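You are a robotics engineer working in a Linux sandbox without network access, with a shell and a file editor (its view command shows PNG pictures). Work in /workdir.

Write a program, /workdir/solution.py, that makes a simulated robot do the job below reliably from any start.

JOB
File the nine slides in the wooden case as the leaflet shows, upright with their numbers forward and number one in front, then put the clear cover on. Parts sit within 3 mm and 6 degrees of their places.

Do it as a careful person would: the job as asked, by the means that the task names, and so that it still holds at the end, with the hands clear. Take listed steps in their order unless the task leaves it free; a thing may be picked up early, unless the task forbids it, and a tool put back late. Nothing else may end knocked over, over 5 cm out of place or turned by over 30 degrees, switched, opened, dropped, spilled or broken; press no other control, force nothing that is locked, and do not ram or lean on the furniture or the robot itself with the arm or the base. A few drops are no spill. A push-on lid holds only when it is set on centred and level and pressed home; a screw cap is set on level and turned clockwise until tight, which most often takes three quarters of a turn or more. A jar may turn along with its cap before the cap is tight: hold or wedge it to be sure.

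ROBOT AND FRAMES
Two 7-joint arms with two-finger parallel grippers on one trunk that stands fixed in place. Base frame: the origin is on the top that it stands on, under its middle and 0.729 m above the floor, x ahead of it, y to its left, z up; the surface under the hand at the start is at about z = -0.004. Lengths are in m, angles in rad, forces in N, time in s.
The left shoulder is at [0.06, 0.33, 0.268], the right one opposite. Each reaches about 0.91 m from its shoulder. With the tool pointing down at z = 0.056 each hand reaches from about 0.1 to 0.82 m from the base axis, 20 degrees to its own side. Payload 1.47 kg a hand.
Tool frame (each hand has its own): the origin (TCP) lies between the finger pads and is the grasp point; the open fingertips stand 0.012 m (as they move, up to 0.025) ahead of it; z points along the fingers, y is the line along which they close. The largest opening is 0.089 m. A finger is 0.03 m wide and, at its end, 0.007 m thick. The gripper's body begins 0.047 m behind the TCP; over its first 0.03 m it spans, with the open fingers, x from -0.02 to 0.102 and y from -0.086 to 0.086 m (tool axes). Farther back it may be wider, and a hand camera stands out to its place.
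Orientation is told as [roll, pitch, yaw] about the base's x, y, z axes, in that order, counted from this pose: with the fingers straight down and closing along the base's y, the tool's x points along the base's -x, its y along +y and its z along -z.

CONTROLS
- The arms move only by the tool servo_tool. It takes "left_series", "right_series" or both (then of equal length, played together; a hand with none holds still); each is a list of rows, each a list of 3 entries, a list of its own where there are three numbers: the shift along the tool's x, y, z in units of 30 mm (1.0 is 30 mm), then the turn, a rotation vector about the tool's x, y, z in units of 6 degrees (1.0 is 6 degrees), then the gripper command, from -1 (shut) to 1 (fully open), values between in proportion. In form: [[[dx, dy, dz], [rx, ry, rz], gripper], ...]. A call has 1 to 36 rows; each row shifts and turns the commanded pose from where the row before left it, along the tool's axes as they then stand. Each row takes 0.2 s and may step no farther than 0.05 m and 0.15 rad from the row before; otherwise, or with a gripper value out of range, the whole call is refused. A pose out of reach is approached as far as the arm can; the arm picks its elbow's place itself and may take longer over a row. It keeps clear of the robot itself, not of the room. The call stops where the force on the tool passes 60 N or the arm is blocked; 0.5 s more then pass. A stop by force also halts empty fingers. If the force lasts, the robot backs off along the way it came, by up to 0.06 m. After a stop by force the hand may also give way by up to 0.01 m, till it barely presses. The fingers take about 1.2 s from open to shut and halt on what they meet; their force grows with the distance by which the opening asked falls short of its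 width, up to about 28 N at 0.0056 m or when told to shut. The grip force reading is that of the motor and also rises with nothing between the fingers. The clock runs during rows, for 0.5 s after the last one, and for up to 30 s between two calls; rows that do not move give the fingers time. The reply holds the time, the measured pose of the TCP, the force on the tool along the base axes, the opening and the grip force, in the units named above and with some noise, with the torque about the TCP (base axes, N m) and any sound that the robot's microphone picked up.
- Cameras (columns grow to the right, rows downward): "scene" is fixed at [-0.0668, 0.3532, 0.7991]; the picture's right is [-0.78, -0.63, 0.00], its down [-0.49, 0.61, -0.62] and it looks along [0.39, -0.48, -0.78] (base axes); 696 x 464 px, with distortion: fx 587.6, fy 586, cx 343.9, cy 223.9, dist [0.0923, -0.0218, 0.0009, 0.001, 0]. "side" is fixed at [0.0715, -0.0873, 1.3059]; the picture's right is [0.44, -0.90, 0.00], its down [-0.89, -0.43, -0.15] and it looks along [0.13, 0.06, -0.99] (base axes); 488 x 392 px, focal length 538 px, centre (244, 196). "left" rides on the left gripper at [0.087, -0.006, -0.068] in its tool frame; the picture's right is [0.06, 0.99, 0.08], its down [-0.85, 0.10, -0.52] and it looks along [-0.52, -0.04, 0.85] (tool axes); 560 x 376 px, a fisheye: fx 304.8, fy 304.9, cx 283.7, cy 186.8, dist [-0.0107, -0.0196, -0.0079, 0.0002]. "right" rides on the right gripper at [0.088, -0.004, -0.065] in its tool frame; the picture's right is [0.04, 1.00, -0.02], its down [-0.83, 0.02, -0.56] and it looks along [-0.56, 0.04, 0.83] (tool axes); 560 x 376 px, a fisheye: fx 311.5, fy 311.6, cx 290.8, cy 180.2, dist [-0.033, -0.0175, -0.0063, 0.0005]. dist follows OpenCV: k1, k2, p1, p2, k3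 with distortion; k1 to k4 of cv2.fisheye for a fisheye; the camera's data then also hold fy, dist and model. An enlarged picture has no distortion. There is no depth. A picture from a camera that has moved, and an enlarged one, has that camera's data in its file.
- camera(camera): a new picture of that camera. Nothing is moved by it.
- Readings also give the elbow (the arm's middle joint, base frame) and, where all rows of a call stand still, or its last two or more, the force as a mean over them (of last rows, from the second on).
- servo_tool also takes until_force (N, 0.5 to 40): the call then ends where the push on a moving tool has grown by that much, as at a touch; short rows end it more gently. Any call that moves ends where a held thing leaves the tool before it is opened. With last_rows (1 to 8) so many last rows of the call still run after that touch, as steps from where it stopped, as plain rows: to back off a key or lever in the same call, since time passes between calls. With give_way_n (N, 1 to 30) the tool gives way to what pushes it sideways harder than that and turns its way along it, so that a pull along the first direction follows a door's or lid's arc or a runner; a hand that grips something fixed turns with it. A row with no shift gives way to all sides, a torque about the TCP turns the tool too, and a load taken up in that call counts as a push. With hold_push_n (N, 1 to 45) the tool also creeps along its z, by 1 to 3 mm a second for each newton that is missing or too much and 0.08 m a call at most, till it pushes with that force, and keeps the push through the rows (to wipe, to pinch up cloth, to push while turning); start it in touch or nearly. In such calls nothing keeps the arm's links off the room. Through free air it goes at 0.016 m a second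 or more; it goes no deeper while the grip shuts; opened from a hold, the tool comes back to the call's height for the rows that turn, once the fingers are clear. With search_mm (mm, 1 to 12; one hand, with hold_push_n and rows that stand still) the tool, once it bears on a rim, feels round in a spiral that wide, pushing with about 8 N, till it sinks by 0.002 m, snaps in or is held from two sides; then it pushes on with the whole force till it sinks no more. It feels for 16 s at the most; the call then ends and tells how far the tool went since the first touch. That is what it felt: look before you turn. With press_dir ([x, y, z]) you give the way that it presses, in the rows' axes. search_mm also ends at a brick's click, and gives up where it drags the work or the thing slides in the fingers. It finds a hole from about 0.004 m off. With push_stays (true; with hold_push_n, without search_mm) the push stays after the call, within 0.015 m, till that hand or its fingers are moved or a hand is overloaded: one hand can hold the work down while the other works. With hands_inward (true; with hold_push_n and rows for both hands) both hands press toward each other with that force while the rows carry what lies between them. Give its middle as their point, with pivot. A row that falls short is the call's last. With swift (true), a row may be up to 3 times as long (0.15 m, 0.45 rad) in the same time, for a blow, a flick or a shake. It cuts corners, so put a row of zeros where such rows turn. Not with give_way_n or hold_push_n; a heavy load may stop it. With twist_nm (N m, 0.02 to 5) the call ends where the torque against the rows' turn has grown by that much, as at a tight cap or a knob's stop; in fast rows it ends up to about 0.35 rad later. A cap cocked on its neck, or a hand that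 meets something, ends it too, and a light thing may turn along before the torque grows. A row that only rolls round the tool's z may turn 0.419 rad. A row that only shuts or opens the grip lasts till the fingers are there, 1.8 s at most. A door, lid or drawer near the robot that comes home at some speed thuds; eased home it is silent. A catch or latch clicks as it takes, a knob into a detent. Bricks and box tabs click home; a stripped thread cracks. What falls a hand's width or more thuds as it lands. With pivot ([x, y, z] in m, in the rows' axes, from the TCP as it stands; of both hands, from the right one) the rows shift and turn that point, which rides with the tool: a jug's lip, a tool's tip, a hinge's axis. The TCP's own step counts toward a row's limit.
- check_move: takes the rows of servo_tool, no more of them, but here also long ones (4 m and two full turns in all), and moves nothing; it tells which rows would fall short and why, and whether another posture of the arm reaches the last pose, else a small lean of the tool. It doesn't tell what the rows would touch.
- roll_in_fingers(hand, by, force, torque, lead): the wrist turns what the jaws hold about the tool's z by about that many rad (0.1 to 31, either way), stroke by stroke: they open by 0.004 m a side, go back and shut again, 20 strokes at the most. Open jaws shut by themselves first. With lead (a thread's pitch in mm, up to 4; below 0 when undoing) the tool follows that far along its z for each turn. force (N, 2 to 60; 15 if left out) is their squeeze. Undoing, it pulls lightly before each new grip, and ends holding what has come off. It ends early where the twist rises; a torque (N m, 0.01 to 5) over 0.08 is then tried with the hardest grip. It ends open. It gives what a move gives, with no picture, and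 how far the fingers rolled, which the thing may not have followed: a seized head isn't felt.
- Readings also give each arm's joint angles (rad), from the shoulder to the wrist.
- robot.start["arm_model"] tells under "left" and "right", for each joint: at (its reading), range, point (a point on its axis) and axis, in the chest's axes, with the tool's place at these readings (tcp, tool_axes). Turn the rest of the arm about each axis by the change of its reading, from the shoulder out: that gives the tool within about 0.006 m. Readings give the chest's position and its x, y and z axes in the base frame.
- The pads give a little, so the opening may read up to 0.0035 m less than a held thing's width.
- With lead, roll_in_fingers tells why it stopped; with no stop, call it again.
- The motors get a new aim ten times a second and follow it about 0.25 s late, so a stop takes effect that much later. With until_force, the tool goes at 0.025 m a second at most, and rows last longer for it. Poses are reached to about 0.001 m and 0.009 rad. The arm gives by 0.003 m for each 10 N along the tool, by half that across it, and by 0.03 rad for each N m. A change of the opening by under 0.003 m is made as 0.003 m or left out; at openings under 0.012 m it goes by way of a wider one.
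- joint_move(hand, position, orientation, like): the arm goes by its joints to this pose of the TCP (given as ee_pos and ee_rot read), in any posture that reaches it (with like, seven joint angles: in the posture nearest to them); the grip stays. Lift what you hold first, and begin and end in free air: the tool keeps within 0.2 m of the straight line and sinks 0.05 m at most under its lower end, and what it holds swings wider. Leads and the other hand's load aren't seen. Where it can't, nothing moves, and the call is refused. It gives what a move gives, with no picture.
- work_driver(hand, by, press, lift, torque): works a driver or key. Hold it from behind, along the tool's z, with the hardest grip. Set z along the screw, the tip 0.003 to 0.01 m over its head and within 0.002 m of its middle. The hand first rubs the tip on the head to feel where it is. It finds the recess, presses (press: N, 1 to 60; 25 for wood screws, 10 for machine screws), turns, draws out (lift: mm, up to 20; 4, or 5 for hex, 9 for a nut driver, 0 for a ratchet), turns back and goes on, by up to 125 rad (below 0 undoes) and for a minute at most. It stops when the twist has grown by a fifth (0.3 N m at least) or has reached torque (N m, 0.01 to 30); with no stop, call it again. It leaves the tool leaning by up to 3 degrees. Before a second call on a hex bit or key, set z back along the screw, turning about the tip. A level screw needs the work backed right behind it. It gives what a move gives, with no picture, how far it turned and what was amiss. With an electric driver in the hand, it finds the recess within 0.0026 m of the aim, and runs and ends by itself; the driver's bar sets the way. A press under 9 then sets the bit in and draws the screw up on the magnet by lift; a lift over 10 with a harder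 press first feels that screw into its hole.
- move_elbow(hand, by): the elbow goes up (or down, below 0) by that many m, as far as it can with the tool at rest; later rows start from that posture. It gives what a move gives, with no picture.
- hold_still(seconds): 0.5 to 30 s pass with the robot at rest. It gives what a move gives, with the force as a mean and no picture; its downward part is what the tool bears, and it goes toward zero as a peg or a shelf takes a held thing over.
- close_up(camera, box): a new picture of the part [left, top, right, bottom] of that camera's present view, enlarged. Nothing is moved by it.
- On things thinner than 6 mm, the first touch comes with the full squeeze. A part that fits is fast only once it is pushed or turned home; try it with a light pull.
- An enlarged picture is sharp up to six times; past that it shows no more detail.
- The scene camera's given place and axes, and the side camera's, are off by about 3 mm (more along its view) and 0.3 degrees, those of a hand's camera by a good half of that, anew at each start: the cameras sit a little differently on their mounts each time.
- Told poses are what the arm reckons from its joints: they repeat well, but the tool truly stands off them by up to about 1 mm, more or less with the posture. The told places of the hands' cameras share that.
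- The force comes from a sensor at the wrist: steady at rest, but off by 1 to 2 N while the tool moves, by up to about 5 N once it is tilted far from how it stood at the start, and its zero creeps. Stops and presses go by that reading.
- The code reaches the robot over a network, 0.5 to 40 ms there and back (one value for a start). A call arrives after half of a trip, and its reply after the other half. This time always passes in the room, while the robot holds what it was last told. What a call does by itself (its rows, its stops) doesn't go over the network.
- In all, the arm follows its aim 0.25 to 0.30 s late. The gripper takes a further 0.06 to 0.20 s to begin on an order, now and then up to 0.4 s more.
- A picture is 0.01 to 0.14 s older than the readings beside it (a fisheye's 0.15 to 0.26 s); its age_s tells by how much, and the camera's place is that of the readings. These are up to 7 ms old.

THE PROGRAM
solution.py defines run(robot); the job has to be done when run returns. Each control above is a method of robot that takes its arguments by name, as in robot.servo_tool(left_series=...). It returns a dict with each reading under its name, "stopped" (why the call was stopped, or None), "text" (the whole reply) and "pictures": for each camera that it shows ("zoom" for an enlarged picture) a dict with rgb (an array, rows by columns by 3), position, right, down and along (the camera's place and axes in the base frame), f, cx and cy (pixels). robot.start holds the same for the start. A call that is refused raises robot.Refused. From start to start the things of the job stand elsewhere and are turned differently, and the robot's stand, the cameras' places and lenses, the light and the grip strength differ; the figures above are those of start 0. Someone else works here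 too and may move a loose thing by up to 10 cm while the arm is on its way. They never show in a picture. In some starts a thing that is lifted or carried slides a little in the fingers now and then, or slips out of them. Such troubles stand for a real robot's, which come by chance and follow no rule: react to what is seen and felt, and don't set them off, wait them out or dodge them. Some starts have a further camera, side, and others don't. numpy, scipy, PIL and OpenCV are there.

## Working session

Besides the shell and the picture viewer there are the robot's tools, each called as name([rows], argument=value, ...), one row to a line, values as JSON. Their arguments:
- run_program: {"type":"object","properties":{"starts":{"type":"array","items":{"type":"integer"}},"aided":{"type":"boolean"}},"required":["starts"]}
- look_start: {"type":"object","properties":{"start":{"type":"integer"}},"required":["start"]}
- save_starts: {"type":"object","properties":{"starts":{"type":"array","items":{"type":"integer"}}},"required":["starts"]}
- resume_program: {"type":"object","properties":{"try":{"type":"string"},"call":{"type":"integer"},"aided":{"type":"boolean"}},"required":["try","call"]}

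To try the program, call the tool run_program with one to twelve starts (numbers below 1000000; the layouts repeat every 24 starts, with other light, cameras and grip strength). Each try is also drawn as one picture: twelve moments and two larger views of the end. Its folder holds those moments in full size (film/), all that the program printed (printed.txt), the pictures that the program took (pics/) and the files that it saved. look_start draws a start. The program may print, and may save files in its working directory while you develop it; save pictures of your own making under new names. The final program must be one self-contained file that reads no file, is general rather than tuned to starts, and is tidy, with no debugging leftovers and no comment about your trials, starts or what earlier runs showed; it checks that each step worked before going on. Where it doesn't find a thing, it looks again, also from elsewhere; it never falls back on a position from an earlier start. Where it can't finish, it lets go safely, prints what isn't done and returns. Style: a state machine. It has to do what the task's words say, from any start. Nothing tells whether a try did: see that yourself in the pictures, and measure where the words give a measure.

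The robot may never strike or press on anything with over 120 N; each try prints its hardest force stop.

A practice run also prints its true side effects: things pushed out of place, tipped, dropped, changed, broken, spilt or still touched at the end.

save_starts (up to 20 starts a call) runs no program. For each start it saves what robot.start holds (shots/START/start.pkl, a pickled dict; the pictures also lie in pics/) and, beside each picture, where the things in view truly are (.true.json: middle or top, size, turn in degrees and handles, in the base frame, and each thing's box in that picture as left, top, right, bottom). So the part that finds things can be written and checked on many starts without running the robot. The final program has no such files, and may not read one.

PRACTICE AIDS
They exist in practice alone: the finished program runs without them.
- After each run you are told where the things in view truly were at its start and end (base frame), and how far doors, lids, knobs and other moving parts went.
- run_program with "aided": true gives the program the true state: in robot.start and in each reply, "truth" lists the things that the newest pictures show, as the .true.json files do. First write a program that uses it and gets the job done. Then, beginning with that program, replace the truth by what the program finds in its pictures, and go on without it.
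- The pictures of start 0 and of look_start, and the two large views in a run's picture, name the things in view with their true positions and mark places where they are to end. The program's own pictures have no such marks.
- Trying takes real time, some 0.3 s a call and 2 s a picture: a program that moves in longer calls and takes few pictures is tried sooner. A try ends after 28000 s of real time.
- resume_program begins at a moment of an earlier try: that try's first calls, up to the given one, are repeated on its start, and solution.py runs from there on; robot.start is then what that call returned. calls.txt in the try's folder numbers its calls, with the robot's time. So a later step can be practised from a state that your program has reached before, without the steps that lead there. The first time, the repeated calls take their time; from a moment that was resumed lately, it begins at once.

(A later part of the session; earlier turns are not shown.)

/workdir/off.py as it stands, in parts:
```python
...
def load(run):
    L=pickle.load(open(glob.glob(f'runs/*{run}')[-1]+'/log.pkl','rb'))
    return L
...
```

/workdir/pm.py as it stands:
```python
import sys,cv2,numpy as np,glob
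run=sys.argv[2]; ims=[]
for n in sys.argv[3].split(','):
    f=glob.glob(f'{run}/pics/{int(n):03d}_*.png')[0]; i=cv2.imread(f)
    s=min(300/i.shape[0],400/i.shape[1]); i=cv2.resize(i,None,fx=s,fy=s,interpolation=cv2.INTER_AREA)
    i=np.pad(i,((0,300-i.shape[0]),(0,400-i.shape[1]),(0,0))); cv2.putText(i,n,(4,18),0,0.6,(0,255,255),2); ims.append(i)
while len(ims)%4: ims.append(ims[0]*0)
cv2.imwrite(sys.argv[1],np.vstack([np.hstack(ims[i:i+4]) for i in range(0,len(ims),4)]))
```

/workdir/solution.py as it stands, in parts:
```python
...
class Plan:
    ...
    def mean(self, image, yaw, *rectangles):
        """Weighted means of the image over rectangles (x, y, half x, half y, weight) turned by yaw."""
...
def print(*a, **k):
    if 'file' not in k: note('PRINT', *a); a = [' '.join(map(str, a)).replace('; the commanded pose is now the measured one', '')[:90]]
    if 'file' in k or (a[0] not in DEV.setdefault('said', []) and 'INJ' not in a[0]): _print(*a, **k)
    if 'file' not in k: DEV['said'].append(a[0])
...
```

```bash
cd /workdir && cp final_041.py solution.py && ls runs/042_start123/film | head -13 | tr '\n' ' '; python3 - <<'EOF'
import cv2,glob,numpy as np,json,re
fs=sorted(glob.glob('runs/042_start123/film/*'))
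a=None
for f in fs:
    i=cv2.imread(f,0); i=cv2.resize(i,(696,464))
    c=i[5:70,385:440].astype(np.float32)
    if a is None: a=c
    print(f.split('/')[-1],np.round(cv2.phaseCorrelate(a.copy(),c.copy())[0],1),round(float(np.abs(a-c).mean())),end=' | ')
print()
T={int(l.split()[0]):float(l.split()[1]) for l in open('runs/042_start123/calls.txt')}
js=sorted(glob.glob('runs/042_start123/pics/*.json')); print(len(js), js[:6], json.load(open(js[50])).keys())
EOF
sed -n '/^class Arm/,$p' src/p5_arm.py
```

```text
00_0s.png 01_34s.png 02_70s.png 03_105s.png 04_154s.png 05_217s.png 06_305s.png 07_426s.png 08_592s.png 09_697s.png 10_817s.png 11_929s.png 00_0s.png [0. 0.] 0 | 01_34s.png [0.  0.1] 22 | 02_70s.png [0.  0.3] 50 | 03_105s.png [0.1 0.1] 24 | 04_154s.png [0.1 0.1] 21 | 05_217s.png [0.1 0.1] 21 | 06_305s.png [0.2 0.3] 68 | 07_426s.png [0.1 0. ] 74 | 08_592s.png [-0.3 -1. ] 42 | 09_697s.png [-0.8 -0.9] 36 | 10_817s.png [-0.8 -0.9] 37 | 11_929s.png [-0.8 -0.8] 38 | 
124 ['runs/042_start123/pics/000_left.json', 'runs/042_start123/pics/000_right.json', 'runs/042_start123/pics/000_scene.json', 'runs/042_start123/pics/000_side.json', 'runs/042_start123/pics/001_left.json', 'runs/042_start123/pics/002_right.json'] dict_keys(['position', 'right', 'down', 'along', 'f', 'cx', 'cy', 'age_s'])
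class Arm:
    FULL_OPENING = 0.0888
    GIVE = 0.3 * MM       # along the tool, for each newton
    SIGHT = 0.34          # angle from the tool's z to the middle of the camera's free field
    POST_RADIUS = 0.08    # room that the hand leaves round the arms' bases and the mast between them

    def __init__(self, link, name, room):
        self.link, self.name = link, name
        self.side = 1 if name == "left" else -1
        start = link.robot.start
        self.model = {key: np.array(value, float) for key, value in start["arm_model"][name].items()}
        self.chest = Pose(start["chest position"], np.array(start["chest axes"], float).T)
        self.shoulder = self.chest.world(self.model["point"][0])
        self.opening, self.room = self.FULL_OPENING, room
        picture = link.call("camera", camera=name)["pictures"][name]
        self.lens = Lens(picture)
        self.mount = self.pose.inverse() @ camera_pose(picture)
        self.correction = Pose(np.zeros(3))
        self.home = Pose([0.44, 0.32 * self.side, 0.42], tool_axes(self.side * np.pi / 2))

    def read(self, key):
        return np.array(self.link.readings[f"{self.name}_{key}"], float)

    @property
    def pose(self):
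        return Pose(self.read("ee_pos"), Rotation.from_euler("xyz", self.read("ee_rot")).as_matrix() @ TOOL_DOWN)

    @property
    def joints(self):
        return self.read("joint angles")

    @property
    def width(self):
        return float(self.read("grip_width"))

    @property
    def force(self):
        return self.read("wrist_force")

    @property
    def parked(self):
        return np.linalg.norm(self.pose.p - self.home.p) < 0.03

    # kinematics

    def azimuth(self, point):
        return np.arctan2(point[1] - self.shoulder[1], point[0] - self.shoulder[0])

    def forward(self, joints):
        """The tool's pose, and a point and the axis of each joint."""
        frame, points, axes = self.chest, [], []
        for point, axis, change in zip(self.model["point"], self.model["axis"], joints - self.model["at"]):
            points.append(frame.world(point))
            axes.append(frame.R @ axis)
            R = turn(unit(axis) * change)
            frame = frame @ Pose(point - R @ point, R)
        return frame @ Pose(self.model["tcp"], self.model["tool_axes"].T), np.array(points), np.array(axes)

    def lean(self, joints):
        """How far the elbow stands beside the upright plane through shoulder and wrist."""
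        points = self.forward(joints)[1]
        return unit(np.cross(UP, points[4] - self.shoulder)) @ (points[3] - self.shoulder)

    def solve(self, goal, reserve=0.06):
        """Joint angles that reach the pose with the elbow high and some reserve in each joint, or None."""
        low, high = self.model["range"].T.copy()
        low[2:6], high[2:5] = (-1.26, 0.6, -1.56, 0.09), (1.26, high[3] + 0.03, 1.56)
        low, high = low + reserve, high - reserve
        azimuth = self.azimuth(goal.world([0, 0, -0.2]))
        twist = wrap(self.side * (yaw_of(goal) - azimuth) - np.pi)
        for q7 in (twist, -np.sign(twist) * 2.9):
            q = np.clip([-self.side * azimuth, -0.2, 0, 2.2, 0, 1.1, q7], low, high)
            for step in range(40):
                tool, points, axes = self.forward(q)
                beside = unit(np.cross(UP, points[4] - self.shoulder))
                pull = 0.3 if step < 20 else 0.0
                elbow = np.cross(axes, points[3] - points) @ beside * (np.arange(7) < 3)
                jacobian = np.vstack([np.cross(axes, tool.p - points).T, 0.3 * axes.T, pull * elbow])
                error = np.r_[goal.p - tool.p, 0.3 * cv2.Rodrigues(goal.R @ tool.R.T)[0].ravel(),
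                              -pull * beside @ (points[3] - self.shoulder)]
                if np.abs(error[:6]).max() < 1 * MM and abs(error[6]) < 3 * MM:
                    break
                free = np.ones(7)
                for _ in range(2):
                    part = jacobian * free
                    change = part.T @ np.linalg.solve(part @ part.T + 1e-4 * np.eye(7), error)
                    free = ~(((q <= low) & (change < 0)) | ((q >= high) & (change > 0)))
                q = np.clip(q + change * min(1, 0.5 / (np.abs(change).max() + 1e-9)), low, high)
            else:
                continue
            if abs(self.lean(q)) < 0.16:
                return q
        return None

    def posture(self, goal):
        for reserve in (0.06, -0.06):
            joints = self.solve(goal, reserve)
            if joints is not None:
                return joints
        raise Trouble(f"the {self.name} hand cannot reach {goal.p.round(3)}")

    def post_distance(self, points):
        posts = self.shoulder[:2] * [[1, 1], [1, -1], [0, 0]]
        low = points[points[:, 2] < self.shoulder[2]]
        return np.linalg.norm(low[:, None, :2] - posts, axis=-1).min(initial=1) - self.POST_RADIUS

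    def reaches(self, *goals, opening=FULL_OPENING, margin=0.0):
        return all(self.post_distance(goal.world(hand_points(opening))) > 0
                   and clearance(goal, opening, self.room) > margin and self.solve(goal) is not None for goal in goals)

    def passes(self, start, end):
        """Whether the straight way between the poses keeps off the room, or no nearer to it than its ends."""
        gaps = [clearance(start.toward(end, share), self.opening, self.room) for share in np.linspace(0, 1, 11)]
        return min(gaps) > min(0, gaps[0], gaps[-1]) - 3 * MM

    def can_turn_at(self, point):
        return min([self.post_distance(point[None]), *(box.distance(point) for box in self.room)]) > 0.13

    # motion

    def servo(self, steps, **options):
        """Plays steps given in the tool's own frame. Returns whether a touch that was asked for ended them."""
        grip = float(np.clip(2 * self.opening / self.FULL_OPENING - 1, -1, 1))
        rows = [[(step.p / 0.03).tolist(), (rotvec_of(step.R) / np.radians(6)).tolist(), grip] for step in steps]
        for first in range(0, len(rows), 36):
            reply = self.link.call("servo_tool", **{f"{self.name}_series": rows[first:first + 36]}, **options)
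            if reply["stopped"]:
                if "until_force" in options and "force" in reply["stopped"]:
                    return True
                raise Trouble(reply["stopped"])
        return False

    def glide(self, *goals, stride=0.035, **options):
        """Goes through the poses in straight lines."""
        steps, last = [], self.pose
        for goal in goals:
            start, spin = last, rotvec_of(goal.R @ last.R.T)
            count = int(max(np.linalg.norm(goal.p - start.p) / stride, np.linalg.norm(spin) / 0.14)) + 1
            for share in np.arange(1, count + 1) / count:
                pose = start.toward(goal, share)
                steps.append(last.inverse() @ pose)
                last = pose
        return self.servo(steps, **options)

    def arrive(self, goal, stride=0.035):
        """Goes to the pose and makes sure that it got there."""
        for _ in range(3):
            self.glide(goal, stride=stride)
            if self.pose.near(goal, 3 * MM, 0.025):
                return
        raise Trouble(f"the {self.name} hand fell short of {goal.p.round(3)}")

    def move_to(self, point, stride=0.012):
        """Goes to the point without turning, which is more exact than a move that also turns."""
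        self.glide(Pose(point, self.pose.R), stride=stride)

    def feel_to(self, point, force=5):
        """Goes toward the point until a touch holds it up. Returns how far short of the point it ends."""
        for stride in (4 * MM, *4 * [2 * MM]):
            before = self.pose
            if not self.glide(Pose(point, before.R), stride=stride, until_force=force) or self.pose.near(before, MM):
                break
        return np.linalg.norm(point - self.pose.p)

    def back_off(self, distance):
        self.move_to(self.pose.world([0, 0, -distance]))

    def set_opening(self, opening):
        self.opening = opening
        self.servo([Pose(np.zeros(3))] * 2)

    def swing(self, goal, joints):
        angles = Rotation.from_matrix(goal.R @ TOOL_DOWN).as_euler("xyz")
        reply = self.link.call("joint_move", hand=self.name, position=goal.p.tolist(),
                               orientation=angles.tolist(), like=joints.tolist())
        if reply["stopped"]:
            raise Trouble(reply["stopped"])

    def unwind(self, goal):
        """Goes to the pose by the joints, by way of the parking place if the arm is too twisted for it."""
        try:
            self.swing(goal, self.posture(goal))
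        except Refusal:
            self.park()
            self.swing(goal.shifted(0.1 * UP), self.posture(goal))

    def upright(self, point, twist):
        """The pose at the point with the fingers down and the last joint at about this angle."""
        return Pose(point, tool_axes(self.azimuth(point) + self.side * (np.clip(twist, -2.7, 2.7) + np.pi)))

    def travel(self, goal, height, middle):
        """Goes to the pose, no lower than height on the way. Long turns of the wrist are made
        by the joints and near the middle of the work, which keeps elbow and camera off the room."""
        joints = self.posture(goal)
        start, end = (pose.at_height(max(height, pose.p[2])) for pose in (self.pose, goal))
        long_turn = abs(joints[6] - self.joints[6]) > 1.7 or abs(self.lean(self.joints) - self.lean(joints)) > 0.1
        if long_turn or not self.passes(start, end):
            places = sorted(np.linspace(start.p, end.p, 9), key=lambda p: np.linalg.norm((p - middle)[:2]))
            for x, y, z in (*places, middle, middle + 0.3 * UP):
                point = vec(min(x, middle[0] + 0.03), y, max(z, middle[2] + 0.14))
                before, after = self.upright(point, self.joints[6]), self.upright(point, joints[6])
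                if self.can_turn_at(point) and self.passes(start, before) and self.passes(after, end) \
                        and self.reaches(after):
                    self.glide(start, before)
                    self.unwind(after)
                    start = after
                    break
        self.glide(start, end, goal)

    def park(self):
        if not self.parked:
            across = max(0, -self.side * self.pose.p[1] - 0.2)
            self.glide(self.pose.at_height(max(0.34, self.pose.p[2])).shifted([0, self.side * across, 0]), stride=0.045)
            self.swing(self.home, self.solve(self.home))

    # seeing

    def viewpoint(self, eye, target, yaw):
        """The tool pose of this yaw whose camera is at eye and sees target clear of the fingers."""
        way = turn_z(yaw).T @ (target - eye)
        R = tool_axes(yaw, self.SIGHT - np.arctan2(way[0], -way[2]))
        return Pose(eye - R @ self.mount.p, R)

    def look(self, points=None):
        """A picture from the hand's camera, enlarged to the points if any are given."""
        self.link.rest()
        if points is None:
            picture = self.link.call("camera", camera=self.name)["pictures"][self.name]
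        else:
            pixels = self.lens.pixels((self.pose @ self.mount @ self.correction).local(points))
            low = np.clip(pixels.min(0) - 6, 0, self.lens.size - 40)
            high = np.clip(pixels.max(0) + 6, low + 40, self.lens.size)
            box = [int(v) for v in (*low, *high)]
            picture = self.link.call("close_up", camera=self.name, box=box)["pictures"]["zoom"]
        return View(picture, self.correction, finger_boxes(self.pose, self.width, 2.5 * MM))
```

```bash
cd /workdir && python3 - <<'EOF'
import cv2,glob,numpy as np,json,re
C=[l.split() for l in open('runs/042_start123/calls.txt')]
P=[c for c in C if c[3] in('camera','close_up')]
for k,c in enumerate(P,1):
    if 415<float(c[1])<700:
        f=glob.glob('runs/042_start123/pics/%03d_*.json'%k)[0]; j=json.load(open(f))
        print(k,c[0],c[1],np.round(j['position'],3),np.round(j['along'],1))
print(' '.join(c[0]+c[3][0] for c in C if 415<float(c[1])<700 and c[3][0] in 'jc'))
EOF
```

```text
66 312 429.4 [ 0.305 -0.035  0.188] [ 0.1  0.5 -0.8]Traceback (most recent call last):
  File "<stdin>", line 6, in <module>
IndexError: list index out of range
```

```bash
cd /workdir && ls runs/042_start123/pics/*.json | sed 's/.*\///; s/_.*//' | tr '\n' ' ' | cut -c200-; python3 - <<'EOF'
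import cv2,glob,numpy as np,json,re
C=[l.split() for l in open('runs/042_start123/calls.txt')]
P=[c for c in C if c[3] in('camera','close_up')]; print(len(P))
for k,c in enumerate(P,1):
    if 415<float(c[1])<700:
        f=glob.glob('runs/042_start123/pics/%03d_*.json'%k)
        if f:
            j=json.load(open(f[0])); print(k,c[0],c[1],np.round(j['position'],3),np.round(j['along'],1))
print(' '.join(c[0]+c[3][0]+'@%d'%float(c[1]) for c in C if 415<float(c[1])<700 and c[3][0] in 'jc'))
EOF
```

```text
 230 236 239 242 252 262 267 270 274 286 295 301 304 307 319 328 334 337 340 354 359 364 368 371 376 380 383 386 405 408 413 419 426 432 437 443 449 454 457 460 463 466 480 483 496 497 528 529 539 542 545 549 560 569 574 578 583 596 601 607 610 613 618 621 626 638 647 652 655 658 667 677 680 683 
120
66 312 429.4 [ 0.305 -0.035  0.188] [ 0.1  0.5 -0.8]
70 328 459.8 [0.342 0.05  0.209] [-0.3  0.1 -0.9]
76 363 522.9 [0.301 0.134 0.188] [-0.  -0.5 -0.8]
80 385 564.1 [ 0.315 -0.11   0.379] [-0.1 -0.1 -1. ]
86 412 617.5 [ 0.463 -0.031  0.359] [-0.6  0.1 -0.8]
92 447 672.1 [ 0.143 -0.071  0.36 ] [ 0.6 -0.1 -0.8]
309j@426 312c@429 314j@436 317c@438 319j@443 322c@446 325c@455 328c@459 330j@466 333c@473 336c@479 339c@483 342c@487 360c@518 363c@522 365j@526 368c@529 370j@534 373c@537 375j@546 377j@551 380c@553 382j@561 385c@564 387j@572 390c@574 393j@581 396c@584 398j@589 401c@592 403j@597 406c@600 409c@610 412c@617 415c@620 418c@622 426j@639 428j@644 431c@647 434c@649 443j@667 446c@672 447c@672
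```

```bash
cd /workdir && cat > pt.py <<'EOF'
import sys,glob,numpy as np,json
run,a,b=sys.argv[1],float(sys.argv[2]),float(sys.argv[3])
C=[l.split() for l in open(run+'/calls.txt')]
P=[c for c in C if c[3] in('camera','close_up')]
F=[f for f in sorted(glob.glob(run+'/pics/*.json'),key=lambda f:int(f.split('/')[-1].split('_')[0])) if '/000_' not in f]
for c,f in zip(P,F):
    if a<float(c[1])<b:
        j=json.load(open(f)); print('pic',f.split('/')[-1][:3],'call',c[0],c[1],np.round(j['position'],3),np.round(j['along'],1))
EOF
python3 pt.py runs/042_start123 520 700
```

```text
pic 408 call 363 522.9 [0.372 0.152 0.161] [-0.3  0.5 -0.8]
pic 413 call 368 529.2 [0.16  0.15  0.161] [ 0.3  0.4 -0.8]
pic 419 call 373 537.4 [0.27  0.153 0.162] [-0.4  0.4 -0.9]
pic 426 call 380 553.9 [ 0.312 -0.196  0.178] [ 0.3 -0.2 -0.9]
pic 432 call 385 564.1 [ 0.313 -0.312  0.162] [ 0.4  0.4 -0.8]
pic 437 call 390 574.8 [ 0.322 -0.252  0.167] [ 0.5  0.1 -0.9]
pic 443 call 396 584.3 [ 0.435 -0.131  0.379] [-0.1 -0.4 -0.9]
pic 449 call 401 592.0 [ 0.463 -0.05   0.36 ] [-0.3  0.1 -1. ]
pic 454 call 406 600.0 [ 0.264 -0.089  0.36 ] [ 0.6 -0.1 -0.8]
pic 457 call 409 610.9 [ 0.334 -0.152  0.164] [ 0.5 -0.1 -0.9]
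pic 460 call 412 617.5 [ 0.335 -0.15   0.163] [ 0.5 -0.1 -0.9]
pic 463 call 415 620.1 [ 0.322 -0.242  0.16 ] [ 0.5 -0.1 -0.8]
pic 466 call 418 622.6 [ 0.322 -0.203  0.165] [ 0.5 -0.1 -0.9]
pic 480 call 431 647.5 [0.313 0.128 0.257] [ 0.1 -0.2 -1. ]
pic 483 call 434 649.6 [0.304 0.1   0.284] [ 0.1 -0.2 -1. ]
pic 496 call 446 672.0 [0.192 0.052 0.203] [ 0.5  0.  -0.8]
pic 497 call 447 672.1 [0.192 0.052 0.203] [ 0.5  0.  -0.8]
```

```bash
cd /workdir && python3 pt.py runs/042_start123 420 520 | cut -c1-60; python3 pm.py v/a.png runs/042_start123 368,376,383,386,426,437,449,466 && python3 - <<'EOF'
import cv2,numpy as np
a=cv2.imread('/workdir/v/a.png'); cv2.imwrite('/workdir/v/a.png',cv2.resize(a,None,fx=0.8,fy=0.8,interpolation=cv2.INTER_AREA))
EOF
```

```text
pic 354 call 312 429.4 [ 0.394 -0.13   0.379] [-0.1 -0.2 -1.
pic 359 call 317 438.4 [ 0.463 -0.051  0.36 ] [-0.4  0.1 -0.
pic 364 call 322 446.3 [ 0.225 -0.09   0.361] [ 0.6 -0.1 -0.
pic 368 call 325 455.6 [ 0.352 -0.16   0.173] [ 0.6  0.1 -0.
pic 371 call 328 459.8 [ 0.398 -0.041  0.158] [ 0.5 -0.5 -0.
pic 376 call 333 473.2 [ 0.312 -0.304  0.157] [ 0.4  0.5 -0.
pic 380 call 336 479.8 [ 0.313 -0.307  0.155] [ 0.4  0.5 -0.
pic 383 call 339 483.9 [ 0.316 -0.198  0.171] [ 0.4 -0.2 -0.
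pic 386 call 342 487.1 [ 0.315 -0.252  0.161] [ 0.5  0.1 -0.
pic 405 call 360 518.5 [0.261 0.176 0.162] [ 0.4  0.3 -0.8]
```

View /workdir/v/a.png

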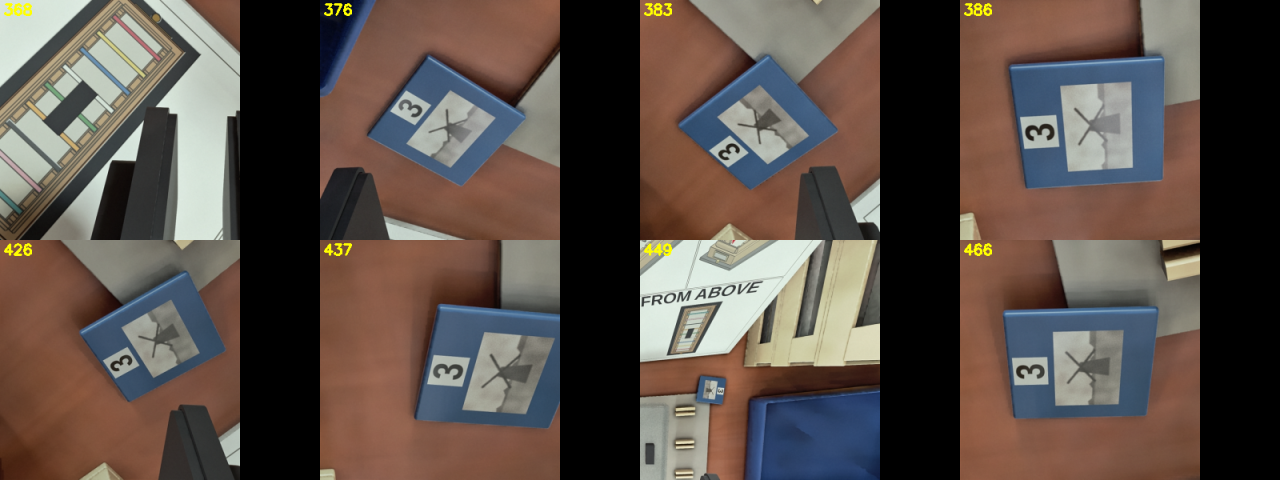

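```bash
cd /workdir && cmp solution.py final_041.py && echo same
```

```text
same
```

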